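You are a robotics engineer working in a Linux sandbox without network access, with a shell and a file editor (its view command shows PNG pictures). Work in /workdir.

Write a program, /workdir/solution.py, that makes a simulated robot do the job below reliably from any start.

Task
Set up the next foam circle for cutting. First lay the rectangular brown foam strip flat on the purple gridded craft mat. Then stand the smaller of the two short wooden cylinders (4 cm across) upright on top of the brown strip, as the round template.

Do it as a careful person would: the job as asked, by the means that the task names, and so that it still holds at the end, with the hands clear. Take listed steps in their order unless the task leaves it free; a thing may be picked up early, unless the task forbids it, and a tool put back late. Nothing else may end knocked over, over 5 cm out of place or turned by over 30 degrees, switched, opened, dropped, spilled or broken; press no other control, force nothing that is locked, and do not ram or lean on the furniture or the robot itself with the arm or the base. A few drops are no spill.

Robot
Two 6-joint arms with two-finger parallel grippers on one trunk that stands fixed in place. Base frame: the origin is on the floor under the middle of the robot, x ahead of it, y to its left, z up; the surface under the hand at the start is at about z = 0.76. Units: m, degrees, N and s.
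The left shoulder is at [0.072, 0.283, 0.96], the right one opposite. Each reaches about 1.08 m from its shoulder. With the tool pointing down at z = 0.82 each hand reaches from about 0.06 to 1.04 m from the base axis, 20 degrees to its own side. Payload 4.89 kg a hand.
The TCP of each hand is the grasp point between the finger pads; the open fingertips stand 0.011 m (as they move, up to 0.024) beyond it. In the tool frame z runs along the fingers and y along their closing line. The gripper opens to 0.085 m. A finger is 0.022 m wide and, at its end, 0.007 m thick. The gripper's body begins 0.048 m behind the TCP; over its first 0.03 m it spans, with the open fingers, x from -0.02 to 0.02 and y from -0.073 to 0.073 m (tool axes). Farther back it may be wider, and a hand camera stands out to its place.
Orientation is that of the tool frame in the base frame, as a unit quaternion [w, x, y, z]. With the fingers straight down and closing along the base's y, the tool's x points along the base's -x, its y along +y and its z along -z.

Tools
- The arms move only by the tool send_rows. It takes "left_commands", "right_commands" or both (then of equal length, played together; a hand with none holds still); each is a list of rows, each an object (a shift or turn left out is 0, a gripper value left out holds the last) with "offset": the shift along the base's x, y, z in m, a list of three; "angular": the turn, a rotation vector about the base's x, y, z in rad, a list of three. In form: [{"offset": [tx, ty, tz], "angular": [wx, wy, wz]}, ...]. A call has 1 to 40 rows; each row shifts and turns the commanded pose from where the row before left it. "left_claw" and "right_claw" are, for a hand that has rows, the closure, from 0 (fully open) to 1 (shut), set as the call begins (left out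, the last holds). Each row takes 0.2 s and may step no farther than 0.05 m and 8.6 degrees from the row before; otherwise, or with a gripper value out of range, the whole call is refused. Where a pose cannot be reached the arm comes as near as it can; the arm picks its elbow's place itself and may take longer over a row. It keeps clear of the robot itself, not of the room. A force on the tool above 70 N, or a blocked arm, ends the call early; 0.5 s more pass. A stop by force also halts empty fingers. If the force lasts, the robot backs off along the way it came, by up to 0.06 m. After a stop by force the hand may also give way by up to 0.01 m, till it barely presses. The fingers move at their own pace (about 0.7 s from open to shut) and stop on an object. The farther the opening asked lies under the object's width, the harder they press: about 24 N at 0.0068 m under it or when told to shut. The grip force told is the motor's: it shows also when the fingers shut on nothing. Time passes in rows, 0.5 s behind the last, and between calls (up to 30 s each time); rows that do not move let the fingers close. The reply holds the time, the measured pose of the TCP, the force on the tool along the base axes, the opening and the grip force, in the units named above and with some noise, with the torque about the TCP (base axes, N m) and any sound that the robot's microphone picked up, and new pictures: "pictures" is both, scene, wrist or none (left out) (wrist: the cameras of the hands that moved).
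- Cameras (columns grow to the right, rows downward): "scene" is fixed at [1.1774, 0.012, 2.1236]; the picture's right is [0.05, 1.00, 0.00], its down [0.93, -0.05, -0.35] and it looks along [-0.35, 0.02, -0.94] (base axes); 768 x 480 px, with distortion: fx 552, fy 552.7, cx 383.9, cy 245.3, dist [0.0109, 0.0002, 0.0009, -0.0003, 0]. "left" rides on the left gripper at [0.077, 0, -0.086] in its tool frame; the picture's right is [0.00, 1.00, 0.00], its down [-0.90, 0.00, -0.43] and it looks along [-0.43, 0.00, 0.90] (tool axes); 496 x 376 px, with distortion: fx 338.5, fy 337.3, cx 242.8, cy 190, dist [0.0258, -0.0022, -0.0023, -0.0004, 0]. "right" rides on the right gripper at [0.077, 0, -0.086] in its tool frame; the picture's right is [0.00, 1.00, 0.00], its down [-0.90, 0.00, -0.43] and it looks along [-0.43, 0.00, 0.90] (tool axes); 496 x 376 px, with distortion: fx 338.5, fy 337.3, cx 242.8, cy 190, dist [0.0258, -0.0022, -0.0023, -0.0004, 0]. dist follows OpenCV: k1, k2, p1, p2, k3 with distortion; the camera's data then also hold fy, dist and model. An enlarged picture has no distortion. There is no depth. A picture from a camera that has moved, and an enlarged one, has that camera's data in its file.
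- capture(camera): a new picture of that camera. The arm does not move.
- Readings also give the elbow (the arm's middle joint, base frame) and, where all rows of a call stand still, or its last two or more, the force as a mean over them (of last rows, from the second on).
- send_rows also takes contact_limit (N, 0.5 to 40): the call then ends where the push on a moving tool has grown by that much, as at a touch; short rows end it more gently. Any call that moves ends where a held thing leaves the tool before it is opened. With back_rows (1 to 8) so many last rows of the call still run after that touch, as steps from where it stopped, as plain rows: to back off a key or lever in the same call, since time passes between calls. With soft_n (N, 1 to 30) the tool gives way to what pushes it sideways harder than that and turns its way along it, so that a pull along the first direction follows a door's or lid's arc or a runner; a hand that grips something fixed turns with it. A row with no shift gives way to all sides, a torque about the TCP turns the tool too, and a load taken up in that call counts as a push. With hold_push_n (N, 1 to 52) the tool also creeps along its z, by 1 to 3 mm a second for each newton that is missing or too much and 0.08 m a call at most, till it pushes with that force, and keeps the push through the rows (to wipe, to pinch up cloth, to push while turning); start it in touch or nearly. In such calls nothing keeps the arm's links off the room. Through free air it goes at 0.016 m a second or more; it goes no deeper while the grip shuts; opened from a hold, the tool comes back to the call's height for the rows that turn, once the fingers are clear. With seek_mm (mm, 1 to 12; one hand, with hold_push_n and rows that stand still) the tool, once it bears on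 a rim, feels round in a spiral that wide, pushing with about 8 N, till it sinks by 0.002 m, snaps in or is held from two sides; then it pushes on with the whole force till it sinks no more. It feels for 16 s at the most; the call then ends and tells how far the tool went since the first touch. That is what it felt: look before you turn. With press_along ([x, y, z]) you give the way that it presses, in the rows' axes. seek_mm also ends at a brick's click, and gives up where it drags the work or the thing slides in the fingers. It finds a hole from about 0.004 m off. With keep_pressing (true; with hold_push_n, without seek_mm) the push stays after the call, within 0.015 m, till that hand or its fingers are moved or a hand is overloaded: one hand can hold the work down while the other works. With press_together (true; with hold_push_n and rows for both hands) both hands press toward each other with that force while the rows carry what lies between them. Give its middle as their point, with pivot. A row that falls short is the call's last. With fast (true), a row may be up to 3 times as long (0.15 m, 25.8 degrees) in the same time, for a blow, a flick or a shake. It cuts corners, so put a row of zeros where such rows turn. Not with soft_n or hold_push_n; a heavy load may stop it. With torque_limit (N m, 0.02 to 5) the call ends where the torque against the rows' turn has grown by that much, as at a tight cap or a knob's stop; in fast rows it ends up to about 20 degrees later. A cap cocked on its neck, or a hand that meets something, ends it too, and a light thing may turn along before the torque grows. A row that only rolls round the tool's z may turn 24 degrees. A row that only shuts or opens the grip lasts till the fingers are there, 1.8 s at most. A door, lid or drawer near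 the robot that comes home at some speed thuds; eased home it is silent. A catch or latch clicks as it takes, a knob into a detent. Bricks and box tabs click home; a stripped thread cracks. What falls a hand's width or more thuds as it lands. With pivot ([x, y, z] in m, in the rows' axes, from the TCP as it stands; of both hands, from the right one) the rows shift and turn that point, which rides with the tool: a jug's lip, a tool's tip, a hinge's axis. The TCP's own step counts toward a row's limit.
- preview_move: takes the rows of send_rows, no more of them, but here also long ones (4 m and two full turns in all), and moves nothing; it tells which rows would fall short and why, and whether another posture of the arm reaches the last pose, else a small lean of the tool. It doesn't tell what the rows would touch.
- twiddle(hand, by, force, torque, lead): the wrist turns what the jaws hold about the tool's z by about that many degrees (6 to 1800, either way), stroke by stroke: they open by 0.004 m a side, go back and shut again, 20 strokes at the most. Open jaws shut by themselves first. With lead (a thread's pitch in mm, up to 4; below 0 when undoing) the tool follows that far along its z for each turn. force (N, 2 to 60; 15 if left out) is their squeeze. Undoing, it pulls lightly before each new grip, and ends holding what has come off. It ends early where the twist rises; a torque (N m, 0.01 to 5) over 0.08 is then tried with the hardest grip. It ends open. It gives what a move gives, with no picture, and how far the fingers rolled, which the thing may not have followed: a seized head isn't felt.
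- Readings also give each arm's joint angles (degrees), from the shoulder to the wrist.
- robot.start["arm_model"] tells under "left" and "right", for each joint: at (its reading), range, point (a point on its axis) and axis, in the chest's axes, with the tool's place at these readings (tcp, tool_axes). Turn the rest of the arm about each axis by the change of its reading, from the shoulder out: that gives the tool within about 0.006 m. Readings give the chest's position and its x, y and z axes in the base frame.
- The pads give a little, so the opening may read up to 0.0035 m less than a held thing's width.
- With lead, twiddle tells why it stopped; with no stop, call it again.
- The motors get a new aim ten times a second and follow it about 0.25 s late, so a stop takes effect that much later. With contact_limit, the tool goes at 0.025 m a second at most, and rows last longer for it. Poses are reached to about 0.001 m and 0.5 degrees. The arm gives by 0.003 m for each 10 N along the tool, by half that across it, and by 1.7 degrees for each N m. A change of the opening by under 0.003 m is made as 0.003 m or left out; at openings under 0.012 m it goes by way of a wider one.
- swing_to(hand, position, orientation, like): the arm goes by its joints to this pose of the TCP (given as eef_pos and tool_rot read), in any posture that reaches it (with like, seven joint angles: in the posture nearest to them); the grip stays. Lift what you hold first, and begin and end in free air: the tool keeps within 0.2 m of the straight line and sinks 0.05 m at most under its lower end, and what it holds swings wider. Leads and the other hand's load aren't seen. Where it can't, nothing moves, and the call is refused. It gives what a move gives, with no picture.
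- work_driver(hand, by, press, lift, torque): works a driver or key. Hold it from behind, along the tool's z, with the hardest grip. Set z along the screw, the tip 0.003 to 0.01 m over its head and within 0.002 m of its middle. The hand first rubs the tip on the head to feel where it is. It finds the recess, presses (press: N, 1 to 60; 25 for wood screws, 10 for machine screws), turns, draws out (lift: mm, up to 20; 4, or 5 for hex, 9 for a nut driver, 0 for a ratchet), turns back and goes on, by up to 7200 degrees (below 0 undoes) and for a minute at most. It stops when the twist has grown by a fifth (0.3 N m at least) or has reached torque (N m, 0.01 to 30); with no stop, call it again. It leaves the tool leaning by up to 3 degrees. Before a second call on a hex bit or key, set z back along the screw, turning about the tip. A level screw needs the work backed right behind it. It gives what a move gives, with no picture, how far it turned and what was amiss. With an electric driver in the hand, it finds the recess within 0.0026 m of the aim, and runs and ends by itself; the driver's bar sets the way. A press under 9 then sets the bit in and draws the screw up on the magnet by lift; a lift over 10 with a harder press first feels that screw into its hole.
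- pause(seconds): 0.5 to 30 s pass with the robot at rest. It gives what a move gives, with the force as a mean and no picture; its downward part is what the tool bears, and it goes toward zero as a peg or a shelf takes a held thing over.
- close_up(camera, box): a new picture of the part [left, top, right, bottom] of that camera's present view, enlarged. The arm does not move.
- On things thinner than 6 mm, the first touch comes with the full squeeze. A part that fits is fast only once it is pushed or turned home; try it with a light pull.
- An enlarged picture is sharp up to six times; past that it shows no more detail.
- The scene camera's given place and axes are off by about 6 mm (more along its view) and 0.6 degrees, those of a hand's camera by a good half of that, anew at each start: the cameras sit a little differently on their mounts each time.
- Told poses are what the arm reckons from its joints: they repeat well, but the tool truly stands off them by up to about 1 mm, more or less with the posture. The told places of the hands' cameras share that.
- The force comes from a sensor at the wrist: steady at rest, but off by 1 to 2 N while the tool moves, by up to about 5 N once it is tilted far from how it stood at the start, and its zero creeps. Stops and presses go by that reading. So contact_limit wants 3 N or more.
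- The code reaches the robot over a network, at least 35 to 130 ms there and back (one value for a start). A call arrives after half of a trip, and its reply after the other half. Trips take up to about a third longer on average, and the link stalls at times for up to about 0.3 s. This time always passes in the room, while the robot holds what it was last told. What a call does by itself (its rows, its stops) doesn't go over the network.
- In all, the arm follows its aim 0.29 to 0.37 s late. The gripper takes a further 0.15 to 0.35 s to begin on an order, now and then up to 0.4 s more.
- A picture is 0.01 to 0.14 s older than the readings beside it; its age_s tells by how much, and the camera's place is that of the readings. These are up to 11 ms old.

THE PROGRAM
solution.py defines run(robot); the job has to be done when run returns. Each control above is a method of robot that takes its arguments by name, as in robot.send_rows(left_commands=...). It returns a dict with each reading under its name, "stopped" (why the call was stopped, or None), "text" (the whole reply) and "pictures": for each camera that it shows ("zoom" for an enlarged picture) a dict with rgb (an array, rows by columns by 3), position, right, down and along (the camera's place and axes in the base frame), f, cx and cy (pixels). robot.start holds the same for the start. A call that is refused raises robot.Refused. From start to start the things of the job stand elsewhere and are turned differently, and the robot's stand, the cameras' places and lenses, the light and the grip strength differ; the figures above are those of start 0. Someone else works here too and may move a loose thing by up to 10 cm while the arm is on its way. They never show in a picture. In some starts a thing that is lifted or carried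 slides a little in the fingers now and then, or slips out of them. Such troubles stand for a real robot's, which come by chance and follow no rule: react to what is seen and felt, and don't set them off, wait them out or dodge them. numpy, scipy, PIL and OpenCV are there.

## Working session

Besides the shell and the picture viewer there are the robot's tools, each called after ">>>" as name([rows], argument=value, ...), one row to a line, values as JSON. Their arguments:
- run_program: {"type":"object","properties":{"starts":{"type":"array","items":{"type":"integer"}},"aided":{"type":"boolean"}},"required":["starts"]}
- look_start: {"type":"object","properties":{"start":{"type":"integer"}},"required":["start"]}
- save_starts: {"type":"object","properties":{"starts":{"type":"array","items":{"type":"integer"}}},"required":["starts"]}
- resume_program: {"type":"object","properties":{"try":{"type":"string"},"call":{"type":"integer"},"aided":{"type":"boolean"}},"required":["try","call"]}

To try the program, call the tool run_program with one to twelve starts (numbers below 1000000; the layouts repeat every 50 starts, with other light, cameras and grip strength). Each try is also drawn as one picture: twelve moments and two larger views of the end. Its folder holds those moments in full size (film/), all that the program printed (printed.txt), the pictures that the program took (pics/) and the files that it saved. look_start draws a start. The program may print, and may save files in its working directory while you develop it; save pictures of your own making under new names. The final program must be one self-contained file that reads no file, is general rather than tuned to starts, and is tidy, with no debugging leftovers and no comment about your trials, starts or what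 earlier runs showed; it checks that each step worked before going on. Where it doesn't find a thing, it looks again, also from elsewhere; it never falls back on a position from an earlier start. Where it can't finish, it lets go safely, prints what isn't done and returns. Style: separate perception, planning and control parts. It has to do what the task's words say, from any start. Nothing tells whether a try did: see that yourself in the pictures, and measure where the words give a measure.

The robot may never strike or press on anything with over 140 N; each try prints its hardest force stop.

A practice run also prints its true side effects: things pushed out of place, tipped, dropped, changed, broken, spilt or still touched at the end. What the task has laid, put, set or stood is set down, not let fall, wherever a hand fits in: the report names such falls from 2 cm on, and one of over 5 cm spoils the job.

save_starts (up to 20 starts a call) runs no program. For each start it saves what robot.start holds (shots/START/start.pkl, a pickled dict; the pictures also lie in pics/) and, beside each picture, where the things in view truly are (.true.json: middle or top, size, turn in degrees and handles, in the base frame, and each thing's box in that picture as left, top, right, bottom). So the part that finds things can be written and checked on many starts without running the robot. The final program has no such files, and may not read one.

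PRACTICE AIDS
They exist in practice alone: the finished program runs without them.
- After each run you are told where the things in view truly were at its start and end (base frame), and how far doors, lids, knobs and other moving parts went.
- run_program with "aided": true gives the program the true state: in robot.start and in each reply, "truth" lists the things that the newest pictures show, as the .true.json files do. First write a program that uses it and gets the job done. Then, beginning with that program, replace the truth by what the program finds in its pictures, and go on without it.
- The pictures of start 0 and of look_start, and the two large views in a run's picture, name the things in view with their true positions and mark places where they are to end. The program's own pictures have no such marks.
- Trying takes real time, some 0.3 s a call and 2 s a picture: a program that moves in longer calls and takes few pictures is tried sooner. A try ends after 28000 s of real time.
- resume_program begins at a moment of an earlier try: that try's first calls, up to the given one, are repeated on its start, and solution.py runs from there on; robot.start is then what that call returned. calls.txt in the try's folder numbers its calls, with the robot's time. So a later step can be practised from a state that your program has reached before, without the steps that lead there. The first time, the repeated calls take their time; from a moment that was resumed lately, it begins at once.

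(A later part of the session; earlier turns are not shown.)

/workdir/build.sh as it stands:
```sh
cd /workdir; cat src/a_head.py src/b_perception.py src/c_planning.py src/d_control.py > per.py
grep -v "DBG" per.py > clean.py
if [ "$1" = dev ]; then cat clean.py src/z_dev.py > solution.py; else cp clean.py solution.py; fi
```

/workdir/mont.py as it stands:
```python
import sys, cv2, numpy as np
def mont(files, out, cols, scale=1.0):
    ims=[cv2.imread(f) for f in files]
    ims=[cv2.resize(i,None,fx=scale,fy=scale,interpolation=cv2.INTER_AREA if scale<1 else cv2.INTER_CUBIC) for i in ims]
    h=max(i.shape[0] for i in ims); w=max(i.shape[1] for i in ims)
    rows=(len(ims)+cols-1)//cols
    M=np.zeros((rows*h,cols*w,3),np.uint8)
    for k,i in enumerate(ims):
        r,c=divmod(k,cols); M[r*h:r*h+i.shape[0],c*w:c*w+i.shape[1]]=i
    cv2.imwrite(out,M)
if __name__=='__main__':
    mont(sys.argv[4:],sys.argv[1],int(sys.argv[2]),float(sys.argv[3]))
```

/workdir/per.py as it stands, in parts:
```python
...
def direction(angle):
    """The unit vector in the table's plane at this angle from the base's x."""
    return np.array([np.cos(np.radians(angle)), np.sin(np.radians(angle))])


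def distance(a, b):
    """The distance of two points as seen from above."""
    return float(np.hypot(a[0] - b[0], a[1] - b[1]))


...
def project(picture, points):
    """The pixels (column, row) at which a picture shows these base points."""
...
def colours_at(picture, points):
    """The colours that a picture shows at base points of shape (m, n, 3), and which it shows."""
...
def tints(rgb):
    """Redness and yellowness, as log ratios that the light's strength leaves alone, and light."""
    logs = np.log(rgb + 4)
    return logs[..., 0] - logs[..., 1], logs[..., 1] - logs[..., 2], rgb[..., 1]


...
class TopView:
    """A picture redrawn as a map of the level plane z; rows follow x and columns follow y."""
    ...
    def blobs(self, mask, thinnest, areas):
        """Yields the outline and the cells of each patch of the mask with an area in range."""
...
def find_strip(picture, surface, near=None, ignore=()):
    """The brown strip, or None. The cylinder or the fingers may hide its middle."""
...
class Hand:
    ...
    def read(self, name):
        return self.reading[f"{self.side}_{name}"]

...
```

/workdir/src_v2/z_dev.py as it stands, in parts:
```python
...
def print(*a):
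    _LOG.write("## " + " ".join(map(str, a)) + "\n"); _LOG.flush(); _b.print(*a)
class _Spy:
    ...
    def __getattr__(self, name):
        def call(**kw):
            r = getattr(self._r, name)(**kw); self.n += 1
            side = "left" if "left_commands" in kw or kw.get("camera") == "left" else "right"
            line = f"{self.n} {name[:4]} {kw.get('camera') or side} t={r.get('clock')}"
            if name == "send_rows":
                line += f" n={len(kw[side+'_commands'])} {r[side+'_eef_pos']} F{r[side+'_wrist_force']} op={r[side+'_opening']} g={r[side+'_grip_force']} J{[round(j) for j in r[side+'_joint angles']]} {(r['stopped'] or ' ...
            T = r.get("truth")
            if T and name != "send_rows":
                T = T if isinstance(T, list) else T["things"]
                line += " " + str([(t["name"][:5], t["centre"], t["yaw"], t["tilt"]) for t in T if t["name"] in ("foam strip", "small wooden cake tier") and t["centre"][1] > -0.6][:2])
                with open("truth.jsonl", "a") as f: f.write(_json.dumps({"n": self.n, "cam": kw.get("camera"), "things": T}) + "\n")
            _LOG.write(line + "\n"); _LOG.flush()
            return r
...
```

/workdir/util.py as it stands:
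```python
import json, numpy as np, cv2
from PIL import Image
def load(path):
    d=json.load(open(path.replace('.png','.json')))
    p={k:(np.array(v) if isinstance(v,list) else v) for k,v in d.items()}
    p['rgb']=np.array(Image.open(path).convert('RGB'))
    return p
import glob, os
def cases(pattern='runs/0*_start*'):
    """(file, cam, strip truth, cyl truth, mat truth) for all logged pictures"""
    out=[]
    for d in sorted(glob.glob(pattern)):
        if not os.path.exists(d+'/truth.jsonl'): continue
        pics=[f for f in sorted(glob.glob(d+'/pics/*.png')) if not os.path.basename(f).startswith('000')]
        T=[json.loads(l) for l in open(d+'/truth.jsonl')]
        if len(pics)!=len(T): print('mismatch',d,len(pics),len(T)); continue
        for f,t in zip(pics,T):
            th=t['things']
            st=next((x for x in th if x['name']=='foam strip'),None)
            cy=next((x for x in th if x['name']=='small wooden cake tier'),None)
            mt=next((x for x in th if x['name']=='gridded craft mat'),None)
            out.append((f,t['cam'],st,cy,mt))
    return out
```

```bash
cd /workdir && grep -A14 "## set up" runs/014_start27/log.txt | cut -c1-200 | sed 's/J\[[^]]*\]//'; grep "capt scene" runs/014_start27/log.txt | cut -c1-100
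```

```text
## set up [('strip', -0.2565, -0.1, 80)]
20 capt scene t=None [('foam ', [0.676, -0.195, 0.764], -10.0, 7), ('small', [0.434, 0.193, 0.77], 122.0, 0)]
21 prev right t=None [('foam ', [0.676, -0.195, 0.764], -10.0, 7), ('small', [0.434, 0.193, 0.77], 122.0, 0)]
22 send right t=34.6 n=12 [0.6593, -0.2083, 0.9242] F[-1.9, -1.3, -1.4] op=0.056 g=0.1  
23 capt right t=None [('foam ', [0.676, -0.195, 0.764], -10.0, 7), ('small', [0.434, 0.193, 0.77], 122.0, 0)]
24 prev right t=None [('foam ', [0.676, -0.195, 0.764], -10.0, 7), ('small', [0.434, 0.193, 0.77], 122.0, 0)]
25 send right t=36.2 n=3 [0.6792, -0.1823, 0.82] F[-1.4, -1.2, -1.6] op=0.0557 g=0.0  
26 capt right t=None [('foam ', [0.676, -0.195, 0.764], -10.0, 7), ('small', [0.434, 0.193, 0.77], 122.0, 0)]
27 send right t=37.5 n=1 [0.6769, -0.189, 0.8141] F[-1.1, -0.4, -1.6] op=0.0557 g=0.0  
28 send right t=40.8 n=17 [0.677, -0.189, 0.7863] F[-2.1, -1.1, -0.4] op=0.056 g=0.1  stopped in row 13 (right hand): the force on the tool changed by as mu
29 send right t=41.8 n=1 [0.6775, -0.1899, 0.7885] F[-1.2, -1.1, -1.2] op=0.056 g=0.0  
30 send right t=43.5 n=3 [0.6775, -0.1898, 0.7888] F[-1.8, -1.1, 0.6] op=0.0387 g=0.6  
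31 send right t=45.3 n=3 [0.6775, -0.1898, 0.7888] F[-1.4, -1.2, -1.6] op=0.06 g=0.1  
## Setback: the fingers did not close on the thing.
32 send right t=47.0 n=5 [0.6772, -0.1893, 0.9243] F[-1.1, -0.8, -1.8] op=0.06 g=0.0  
3 capt scene t=None [('foam ', [0.379, -0.323, 0.761], -47.0, 0), ('small', [0.434, 0.193, 0.77], 12
20 capt scene t=None [('foam ', [0.676, -0.195, 0.764], -10.0, 7), ('small', [0.434, 0.193, 0.77], 1
34 capt scene t=None [('foam ', [0.675, -0.195, 0.764], -10.0, 6), ('small', [0.434, 0.193, 0.77], 1
48 capt scene t=None [('foam ', [0.673, -0.195, 0.764], -9.0, 6), ('small', [0.434, 0.193, 0.77], 12
62 capt scene t=None [('foam ', [0.672, -0.194, 0.764], -11.0, 6), ('small', [0.434, 0.193, 0.77], 1
76 capt scene t=None [('foam ', [0.672, -0.195, 0.764], -9.0, 6), ('small', [0.434, 0.193, 0.77], 12
91 capt scene t=None [('foam ', [0.671, -0.194, 0.764], -10.0, 6), ('small', [0.434, 0.193, 0.77], 1
105 capt scene t=None [('foam ', [0.67, -0.195, 0.763], -9.0, 6), ('small', [0.434, 0.193, 0.77], 12
119 capt scene t=None [('foam ', [0.666, -0.194, 0.763], -8.0, 5), ('small', [0.434, 0.193, 0.77], 1
133 capt scene t=None [('foam ', [0.665, -0.194, 0.763], -9.0, 5), ('small', [0.434, 0.193, 0.77], 1
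147 capt scene t=None [('foam ', [0.663, -0.193, 0.763], -10.0, 5), ('small', [0.434, 0.193, 0.77], 
161 capt scene t=None [('foam ', [0.661, -0.193, 0.764], -12.0, 3), ('small', [0.434, 0.193, 0.77], 
175 capt scene t=None [('foam ', [0.661, -0.193, 0.764], -12.0, 3), ('small', [0.434, 0.193, 0.77], 
189 capt scene t=None [('foam ', [0.661, -0.193, 0.764], -11.0, 3), ('small', [0.434, 0.193, 0.77], 
203 capt scene t=None [('foam ', [0.661, -0.193, 0.764], -11.0, 3), ('small', [0.434, 0.193, 0.77], 
217 capt scene t=None [('foam ', [0.66, -0.193, 0.764], -11.0, 3), ('small', [0.434, 0.193, 0.77], 1
231 capt scene t=None [('foam ', [0.66, -0.193, 0.764], -11.0, 3), ('small', [0.434, 0.193, 0.77], 1
245 capt scene t=None [('foam ', [0.66, -0.193, 0.764], -11.0, 2), ('small', [0.434, 0.193, 0.77], 1
259 capt scene t=None [('foam ', [0.66, -0.193, 0.764], -11.0, 2), ('small', [0.434, 0.193, 0.77], 1
274 capt scene t=None [('foam ', [0.661, -0.193, 0.764], -10.0, 2), ('small', [0.434, 0.193, 0.77], 
288 capt scene t=None [('foam ', [0.66, -0.193, 0.764], -10.0, 2), ('small', [0.434, 0.193, 0.77], 1
302 capt scene t=None [('foam ', [0.66, -0.193, 0.764], -10.0, 2), ('small', [0.434, 0.193, 0.77], 1
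```

```bash
cd /workdir && ls runs/014_start19/pics/*right.png | sed -n 4,9p; python mont.py /tmp/m.png 2 1 runs/014_start19/pics/027_right.png $(ls runs/014_start19/pics/*right.png | sed -n 8,9p) runs/014_start27/pics/0[23]?_right.png | head -3; python - <<'E'
import per,util,numpy as np
from per import *
p=util.load('runs/014_start19/pics/027_right.png')
print(find_strip(p,0.76,np.array([0.71,-0.085])),per.DBG)
E
```

```text
runs/014_start19/pics/027_right.png
runs/014_start19/pics/045_right.png
runs/014_start19/pics/047_right.png
runs/014_start19/pics/050_right.png
runs/014_start19/pics/056_right.png
runs/014_start19/pics/059_right.png
None [(array([ 0.71551292, -0.09669286]), np.float64(1.097079506639276), np.float64(0.5588235294117647))]
```

View /tmp/m.png

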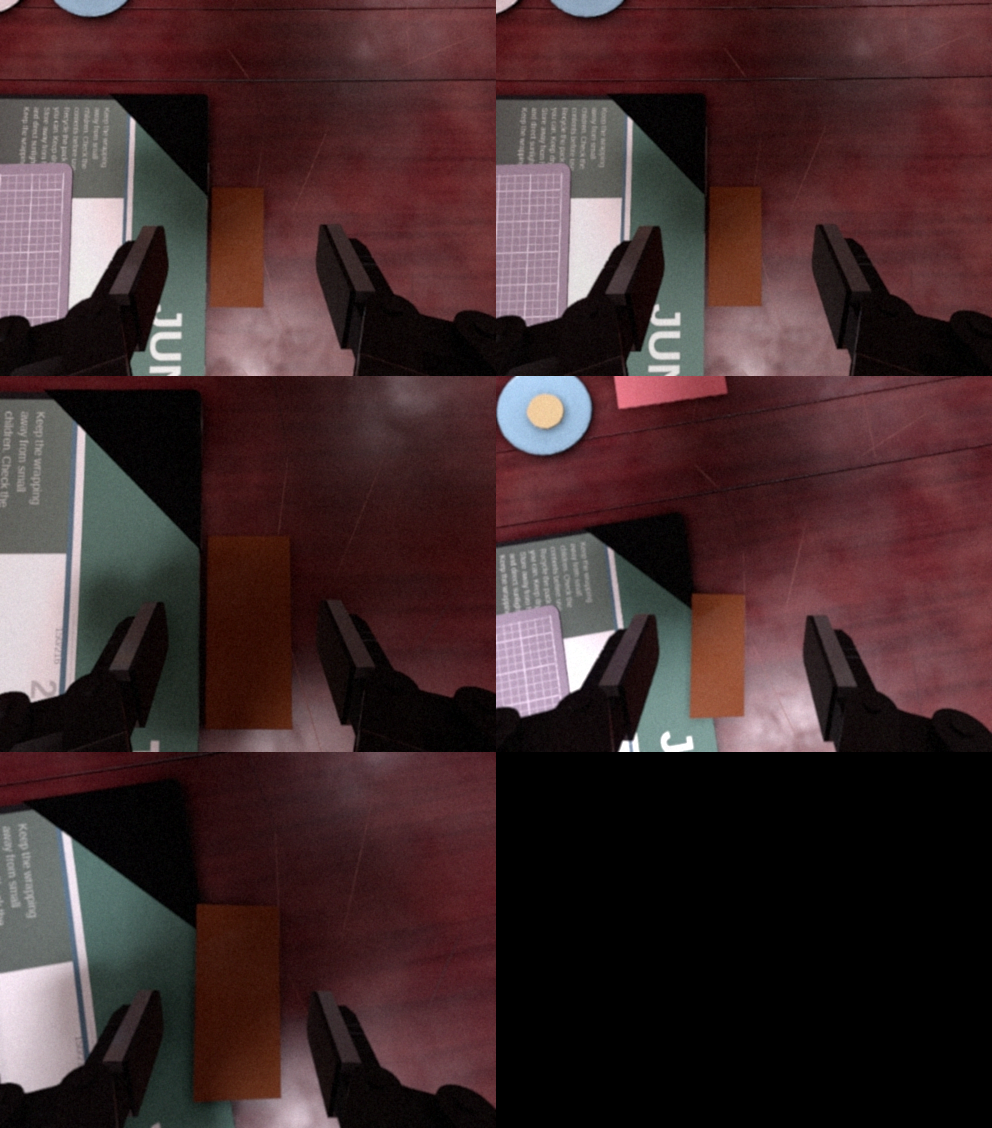

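```bash
cd /workdir && cat test_all.py; nproc; rm -rf /tmp/keep; ls runs/014_start19/pics | wc -l
```

```text
import sys, json, pickle, time
from util import *
from per import *
import per
from multiprocessing import Pool
np.set_printoptions(precision=3,suppress=True,linewidth=200)
def visible(p,t,z,m=12):
    a=np.radians(t['yaw']); R=np.array([[np.cos(a),-np.sin(a)],[np.sin(a),np.cos(a)]])
    c=np.array([[sx*t['size'][0]/2,sy*t['size'][1]/2] for sx in(-1,1) for sy in(-1,1)])@R.T+t['centre'][:2]
    u,v=project(p,np.c_[c,np.full(4,z)]); h,w=p['rgb'].shape[:2]
    return (u>0).all() and (u<w).all() and (v>0).all() and (v<h).all()
def work(c):
    f,cam,st,cy,mt=c
    p=load(f); out=[]
    wrist=cam!='scene'
    for kind,t,fn in (('strip',st,find_strip),('cyl',cy,find_cylinder)):
        if t is None: continue
        surf=t['foot_top_z'][0] if wrist else 0.763
        if kind=='cyl' and wrist: surf=t['centre'][2]-0.01
        vis=visible(p,t,t['foot_top_z'][1])
        if hasattr(per,'DBG'): per.DBG.clear()
        t0=time.time()
        r=fn(p,surf)
        c_=None if r is None else (r.centre if kind=='strip' else r)
        err=None if r is None else (c_-t['centre'][:2])*1000
        dbg=[(distance(d[0],t['centre']),)+tuple(map(float,d[1:])) for d in getattr(per,'DBG',[])]
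        out.append((f,kind,wrist,vis,err,dbg,time.time()-t0))
    return out
if __name__=='__main__':
    C=cases()
    for d in sorted(glob.glob('shots/*')):
        t=json.load(open(d+'/pics/000_scene.true.json'))['things']
        g=lambda n: next((x for x in t if x['name']==n),None)
        C.append((d+'/pics/000_scene.png','scene',g('foam strip'),g('small wooden cake tier'),g('gridded craft mat')))
    with Pool(os.cpu_count()) as P: R=[r for rs in P.map(work,C) for r in rs]
    pickle.dump(R,open('/tmp/R.pkl','wb'))
    for f,kind,wrist,vis,err,dbg,dt in R:
        if (err is None and vis) or (err is not None and np.abs(err).max()>(9 if wrist else 28)):
            print(f,kind,'vis' if vis else 'out',err,[np.array(d) for d in dbg if d[0]<0.03][:2])
    print('n',len(R),'max time',max(r[6] for r in R))
    for kind in('strip','cyl'):
      for w in (False,True):
        good=[];bad=[]
        for f,k,wrist,vis,err,dbg,dt in R:
            if k!=kind or wrist!=w: continue
            g=[d for d in dbg if d[0]<(0.008 if w else 0.03)]
            if g and vis: good.append(max(g,key=lambda d:d[2]))
            bad+=[(d,f) for d in dbg if d[0]>0.035]
        if not good: continue
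        print(kind,'wrist' if w else 'scene',len(good)); print(np.percentile(np.array(good),[0,2,50,98,100],axis=0))
        if kind=='cyl': bad=[b for b in bad if abs(b[0][1]-1)<0.16 and b[0][3]<0.55 and (b[0][4]>0.06 or b[0][5]>235) and b[0][5]>40]
        bad.sort(key=lambda b:-b[0][2])
        for b in bad[:6]: print('   bad',np.array(b[0]),b[1])
2
172
```

```bash
cd /workdir && python - <<'E'
s=open('util.py').read()
s=s.replace("T=[json.loads(l) for l in open(d+'/truth.jsonl')]","T=[t for t in map(json.loads,open(d+'/truth.jsonl')) if t['cam']]")
s=s.replace("for f,t in zip(pics,T):","for f,t in list(zip(pics,T))[:26]:")
open('util.py','w').write(s)
s=open('src/z_dev.py').read()
s=s.replace('if T and name != "send_rows":','if T and name not in ("send_rows", "preview_move"):')
s=s.replace('            T = r.get("truth")','            if name == "preview_move": line += " " + r["text"][:90]\n            T = r.get("truth")')
open('src/z_dev.py','w').write(s)
s=open('test_all.py').read()
s=s.replace("    print('n',len(R)","""    for kind in('strip','cyl'):
        E=np.array([r[4] for r in R if r[1]==kind and r[2] and r[4] is not None]); print(kind,'wrist found',len(E),'err rms',np.sqrt((E**2).sum(1).mean()).round(2))
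    print('n',len(R)""")
open('test_all.py','w').write(s)
E
sh build.sh dev; time python test_all.py 2>&1 | cut -c1-220
```

```text
runs/010_start11/pics/054_scene.png strip vis None [array([0.002, 0.996, 0.382])]
runs/010_start12/pics/068_right.png cyl vis [ -7.893 -11.229] [array([  0.014,   0.977,   1.459,   0.051,   0.153, 241.054,   0.179]), array([  0.014,   0.977,   1.412,   0.051,   0.152, 241.034,   0.181])]
runs/010_start13/pics/034_right.png cyl vis None [array([  0.011,   0.793,   0.075,   0.134,   0.105, 204.59 ,   0.359])]
runs/012_start19/pics/046_right.png cyl vis None [array([ 0.006,  0.873,  0.47 ,  0.236,  0.205, 97.6  ,  0.447]), array([ 0.006,  0.883,  0.392,  0.238,  0.207, 96.224,  0.451])]
runs/012_start21/pics/038_right.png cyl vis [ 6.354 11.723] [array([  0.013,   0.983,   0.964,   0.25 ,   0.282, 109.981,   0.397]), array([  0.013,   0.983,   0.987,   0.253,   0.282, 110.033,   0.395])]
runs/012_start21/pics/041_right.png cyl vis None [array([ 0.002,  0.973,  0.26 ,  0.228,  0.199, 67.783,  0.602])]
runs/012_start23/pics/028_scene.png strip vis None []
runs/012_start23/pics/029_scene.png strip vis None []
runs/012_start23/pics/031_zoom.png strip vis None []
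runs/014_start1/pics/007_right.png cyl vis None []
runs/014_start19/pics/032_zoom.png strip vis None [array([0.006, 1.075, 0.794])]
runs/014_start19/pics/059_right.png strip vis None [array([0.007, 1.083, 0.485])]
shots/30/pics/000_scene.png strip vis None []
strip wrist found 282 err rms 3.2
cyl wrist found 211 err rms 3.54
n 1270 max time 1.4381797313690186
strip scene 238
[[0.001 0.951 0.382]
 [0.002 0.966 0.662]
 [0.01  0.992 1.   ]
 [0.025 1.033 1.   ]
 [0.027 1.075 1.   ]]
   bad [0.491 0.874 0.706] runs/010_start10/pics/035_scene.png
   bad [0.373 0.874 0.706] runs/012_start10/pics/068_scene.png
   bad [0.49  0.874 0.691] runs/010_start10/pics/075_scene.png
   bad [0.382 0.874 0.691] runs/014_start5/pics/041_scene.png
   bad [0.617 0.874 0.691] shots/34/pics/000_scene.png
   bad [0.49  0.874 0.676] runs/010_start10/pics/051_scene.png
strip wrist 266
[[0.    0.944 0.485]
 [0.001 0.951 0.578]
 [0.003 0.996 0.941]
 [0.007 1.08  1.   ]
 [0.008 1.091 1.   ]]
   bad [0.471 0.971 0.191] runs/008_start0/pics/058_left.png
   bad [0.583 0.978 0.191] runs/012_start10/pics/075_left.png
   bad [0.493 1.08  0.176] runs/012_start16/pics/036_left.png
   bad [0.357 1.067 0.162] runs/008_start5/pics/034_left.png
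   bad [0.741 1.054 0.162] runs/010_start18/pics/029_left.png
   bad [0.45  1.098 0.147] runs/009_start8/pics/034_left.png
cyl scene 242
[[  0.002   0.947   0.783   0.003   0.118  80.993   0.013]
 [  0.003   0.953   1.892   0.004   0.126  99.699   0.016]
 [  0.01    1.01    4.7     0.188   0.198 181.889   0.03 ]
 [  0.027   1.043   6.325   0.283   0.319 253.761   0.049]
 [  0.027   1.057   6.756   0.343   0.37  254.14    0.061]]
   bad [  0.875   1.123   2.729   0.109   0.164 147.866   0.08 ] shots/33/pics/000_scene.png
   bad [ 0.042  1.02   2.597  0.534  0.406 85.891  0.082] runs/008_start5/pics/063_scene.png
   bad [ 0.936  1.147  2.14   0.13   0.15  97.509  0.132] shots/35/pics/000_scene.png
   bad [  0.881   1.107   1.999   0.129   0.183 123.338   0.11 ] shots/26/pics/000_scene.png
   bad [  0.749   1.057   1.709   0.14    0.183 108.095   0.115] runs/012_start17/pics/029_scene.png
   bad [  0.738   1.127   1.621   0.079   0.146 183.086   0.056] runs/010_start39/pics/027_scene.png
cyl wrist 205
[[  0.      0.873   0.26    0.015   0.1    43.389   0.016]
 [  0.      0.927   0.8     0.073   0.116  67.855   0.027]
 [  0.002   0.99    2.662   0.198   0.214 127.839   0.146]
 [  0.007   1.03    4.884   0.377   0.407 229.574   0.602]
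 [  0.007   1.04    5.65    0.419   0.461 250.614   0.805]]
   bad [ 0.199  1.003  0.357  0.243  0.086 88.922  0.072] runs/014_start14/pics/011_right.png
   bad [ 0.168  0.84   0.341  0.303  0.177 49.078  0.122] runs/010_start10/pics/062_right.png
   bad [ 0.194  0.997  0.334  0.371  0.236 66.253  0.216] runs/009_start8/pics/032_left.png
   bad [  0.526   1.063   0.332   0.01   -0.009 251.468   0.259] runs/014_start27/pics/045_right.png
   bad [ 0.191  1.13   0.325  0.345  0.218 72.174  0.201] runs/009_start8/pics/032_left.png
   bad [ 0.199  1.05   0.318  0.237  0.084 89.954  0.069] runs/014_start14/pics/011_right.png
real	2m53.602s
user	5m5.914s
sys	0m18.717s
```

```bash
cd /workdir && python - <<'E'
from PIL import Image
import util,numpy as np
from per import *
ims=[]
for f,c in (('runs/012_start23/pics/028_scene.png',(0.867,0,0.767)),('runs/010_start11/pics/054_scene.png',(0.976,0.008,0.767))):
    p=util.load(f); u,v=project(p,np.array(c)); u,v=int(u),int(v)
    ims.append(Image.open(f).convert('RGB').crop((u-62,v-47,u+62,v+47)).resize((496,376),Image.BICUBIC))
    print(p['rgb'][v+12,u-2:u+3], p['rgb'][v,u+16])
for f in ('runs/012_start19/pics/046_right.png','runs/012_start21/pics/038_right.png','runs/012_start21/pics/041_right.png','runs/014_start1/pics/007_right.png'):
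    ims.append(Image.open(f).convert('RGB'))
M=Image.new('RGB',(496*3,376*2))
for i,im in enumerate(ims): M.paste(im,(496*(i%3),376*(i//3)))
M.save('/tmp/m.png')
E
grep -n "capt\|clos\|##" runs/012_start21/log.txt | cut -c1-150 | sed -n 4,16p;  grep -n "capt\|clos\|##" runs/012_start19/log.txt | cut -c1-150 | sed -n 7,16p
```

```text
[[146  92  66]
 [146  92  66]
 [145  91  65]
 [144  90  64]
 [146  90  64]] [205 197 224]
[[126  74  56]
 [124  72  54]
 [123  71  53]
 [124  72  54]
 [124  72  53]] [160 146 176]
21:21 capt right t=None [('foam ', [0.923, 0.017, 0.767], -100.0, 0), ('small', [0.605, -0.145, 0.77], -126.0, 0)]
24:24 capt scene t=None [('foam ', [0.923, 0.017, 0.767], -100.0, 0), ('small', [0.605, -0.145, 0.77], -126.0, 0)]
25:25 capt scene t=None [('foam ', [0.923, 0.017, 0.767], -100.0, 0), ('small', [0.605, -0.145, 0.77], -126.0, 0)]
28:28 capt right t=None [('foam ', [0.923, 0.017, 0.767], -100.0, 0), ('small', [0.605, -0.145, 0.77], -126.0, 0)]
31:31 capt right t=None [('foam ', [0.923, 0.017, 0.767], -100.0, 0), ('small', [0.591, -0.182, 0.77], -124.0, 0)]
34:34 capt right t=None [('foam ', [0.923, 0.017, 0.767], -100.0, 0), ('small', [0.578, -0.214, 0.77], -121.0, 0)]
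36:36 capt right t=None [('foam ', [0.923, 0.017, 0.767], -100.0, 0), ('small', [0.578, -0.214, 0.77], -121.0, 0)]
39:39 capt right t=None [('foam ', [0.923, 0.017, 0.767], -100.0, 0), ('small', [0.578, -0.214, 0.77], -121.0, 0)]
46:46 capt right t=None [('foam ', [0.923, 0.017, 0.767], -100.0, 0), ('small', [0.924, 0.02, 0.798], -106.0, 3)]
48:48 capt right t=None [('foam ', [0.923, 0.017, 0.767], -100.0, 0), ('small', [0.923, 0.017, 0.787], -106.0, 3)]
53:53 capt right t=None [('foam ', [0.923, 0.017, 0.767], -100.0, 0), ('small', [0.924, 0.018, 0.778], -106.0, 0)]
54:## The cylinder stands -0.9 mm along and -0.5 mm across from the strip's middle.
57:56 capt scene t=None [('foam ', [0.923, 0.017, 0.767], -100.0, 0), ('small', [0.924, 0.018, 0.778], -106.0, 0)]
26:26 capt right t=None [('foam ', [0.92, 0.056, 0.767], 79.0, 0), ('small', [0.529, 0.038, 0.77], -75.0, 0)]
29:29 capt right t=None [('foam ', [0.92, 0.056, 0.767], 79.0, 0), ('small', [0.529, 0.038, 0.77], -75.0, 0)]
36:36 capt right t=None [('foam ', [0.92, 0.056, 0.767], 79.0, 0), ('small', [0.918, 0.057, 0.8], -81.0, 1)]
38:38 capt right t=None [('foam ', [0.92, 0.056, 0.767], 79.0, 0), ('small', [0.919, 0.057, 0.788], -81.0, 1)]
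43:43 capt right t=None [('foam ', [0.92, 0.056, 0.767], 79.0, 0), ('small', [0.92, 0.057, 0.778], -81.0, 0)]
44:## The cylinder stands -0.1 mm along and -0.3 mm across from the strip's middle.
47:46 capt scene t=None [('foam ', [0.92, 0.056, 0.767], 79.0, 0), ('small', [0.92, 0.057, 0.778], -81.0, 0)]
48:## Done: the cylinder stands on the strip, on the mat.
```

View /tmp/m.png

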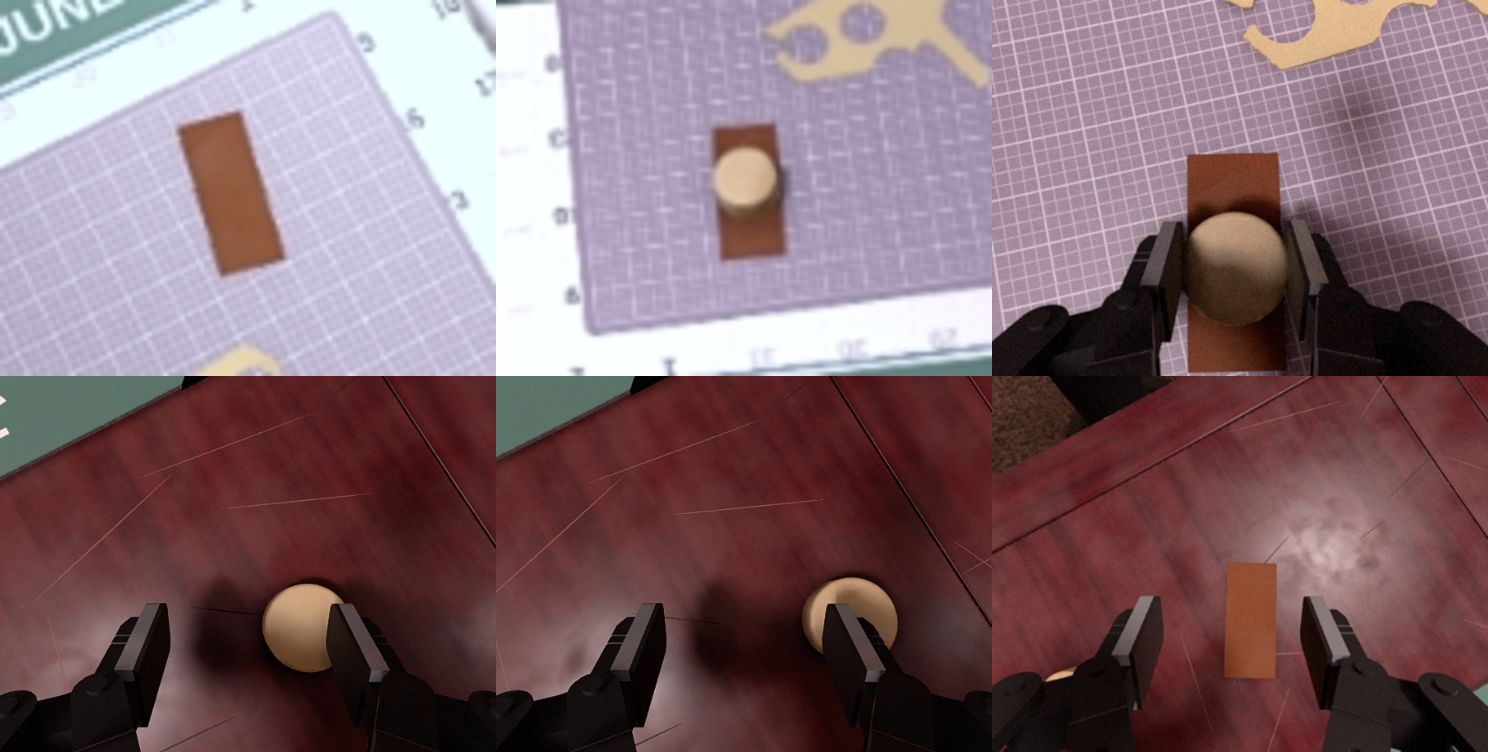

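```bash
cd /workdir && cat > colstats.py <<'E'
from util import *
from per import *
import per, collections
np.set_printoptions(precision=2,suppress=True,linewidth=200)
S=collections.defaultdict(list)
def add(f,things,cam):
    p=load(f)
    strips=[t for t in things if t['name']=='foam strip']
    mat=next((t for t in things if 'craft mat' in t['name']),None)
    for t in things:
        if t['name'] not in('foam strip','rubber stamp','foam cookie') or 'size' not in t: continue
        name=t['name']
        if name=='foam strip':
            if t is things[0] or (t['centre'][1]>-0.332 and not abs(t['centre'][1]+0.335)<0.001) : name='brown'
            else: name='other'
        d=direction(t['yaw']+90)
        pts=np.array([[np.append(t['centre'][:2]+d*a*t['size'][1],t['foot_top_z'][1]) for a in (-0.3,-0.15,0,0.15,0.3)]])
        if cam=='scene':
            st=things[0]; pts[...,:2]+=SH.get(f.split('/pics')[0],0)
        rgb,seen=colours_at(p,pts)
        if not seen.all(): continue
        r,y,l=tints(np.median(rgb[0],axis=0))
        if name=='other': name='yellow' if y>0.2 and r<0.4 else 'pink'
        S[name,cam=='scene'].append((r,y,l))
SH={}
for d in sorted(glob.glob('shots/*')):
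    f=d+'/pics/000_scene.png'; t=json.load(open(d+'/pics/000_scene.true.json'))['things']
    s=find_strip(load(f),0.76)
    if s is None: continue
    SH[d]=s.centre-t[0]['centre'][:2]
    add(f,t,'scene')
for k,v in sorted(S.items()):
    print(k,len(v)); print(np.percentile(v,[0,5,50,95,100],axis=0).T)
# brown strip as detected in all run pictures
V=collections.defaultdict(list)
for f,cam,st,cy,mt in cases()[::2]:
    if st is None: continue
    p=load(f); view=TopView(p,st['foot_top_z'][1],np.array(st['centre']),0.09)
    m=(view.red>0.3)&(view.yellow>0.1)&view.seen
    best=None
    for o,c in view.blobs(m&(view.yellow>0.18),0.005,(0.0006,0.005)):
        if distance(o.mean(0),st['centre'])<0.04 and np.median(view.red[c])>0.36: V[cam=='scene'].append((np.median(view.red[c]),np.median(view.yellow[c]),np.median(view.light[c])))
for k,v in V.items(): print('runs scene' if k else 'runs wrist',len(v)); print(np.percentile(v,[0,2,50,98,100],axis=0).T)
E
python colstats.py
```

```text
('brown', True) 39
[[ 0.47  0.54  0.62  0.7   0.77]
 [ 0.3   0.32  0.41  0.56  0.57]
 [44.81 50.49 66.04 84.72 90.45]]
('foam cookie', True) 46
[[ -0.19   0.28   0.37   0.45   0.45]
 [ -0.16   0.41   0.54   0.64   0.73]
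 [ 88.92  93.91 107.58 144.58 217.39]]
('pink', True) 40
[[ -0.24  -0.21   0.66   0.73   0.81]
 [ -0.2   -0.16  -0.1   -0.02   0.17]
 [ 23.61  82.24 104.24 170.19 208.15]]
('yellow', True) 33
[[  0.09   0.12   0.18   0.26   0.29]
 [  0.2    0.22   0.28   0.35   0.38]
 [127.31 132.19 160.38 196.88 205.41]]
runs scene 109
[[ 0.45  0.5   0.62  0.69  0.69]
 [ 0.25  0.28  0.4   0.54  0.54]
 [48.27 53.59 66.24 92.6  94.7 ]]
runs wrist 191
[[ 0.43  0.47  0.63  0.95  1.04]
 [ 0.26  0.3   0.45  0.62  0.69]
 [ 9.53 20.15 54.28 81.32 98.11]]
```

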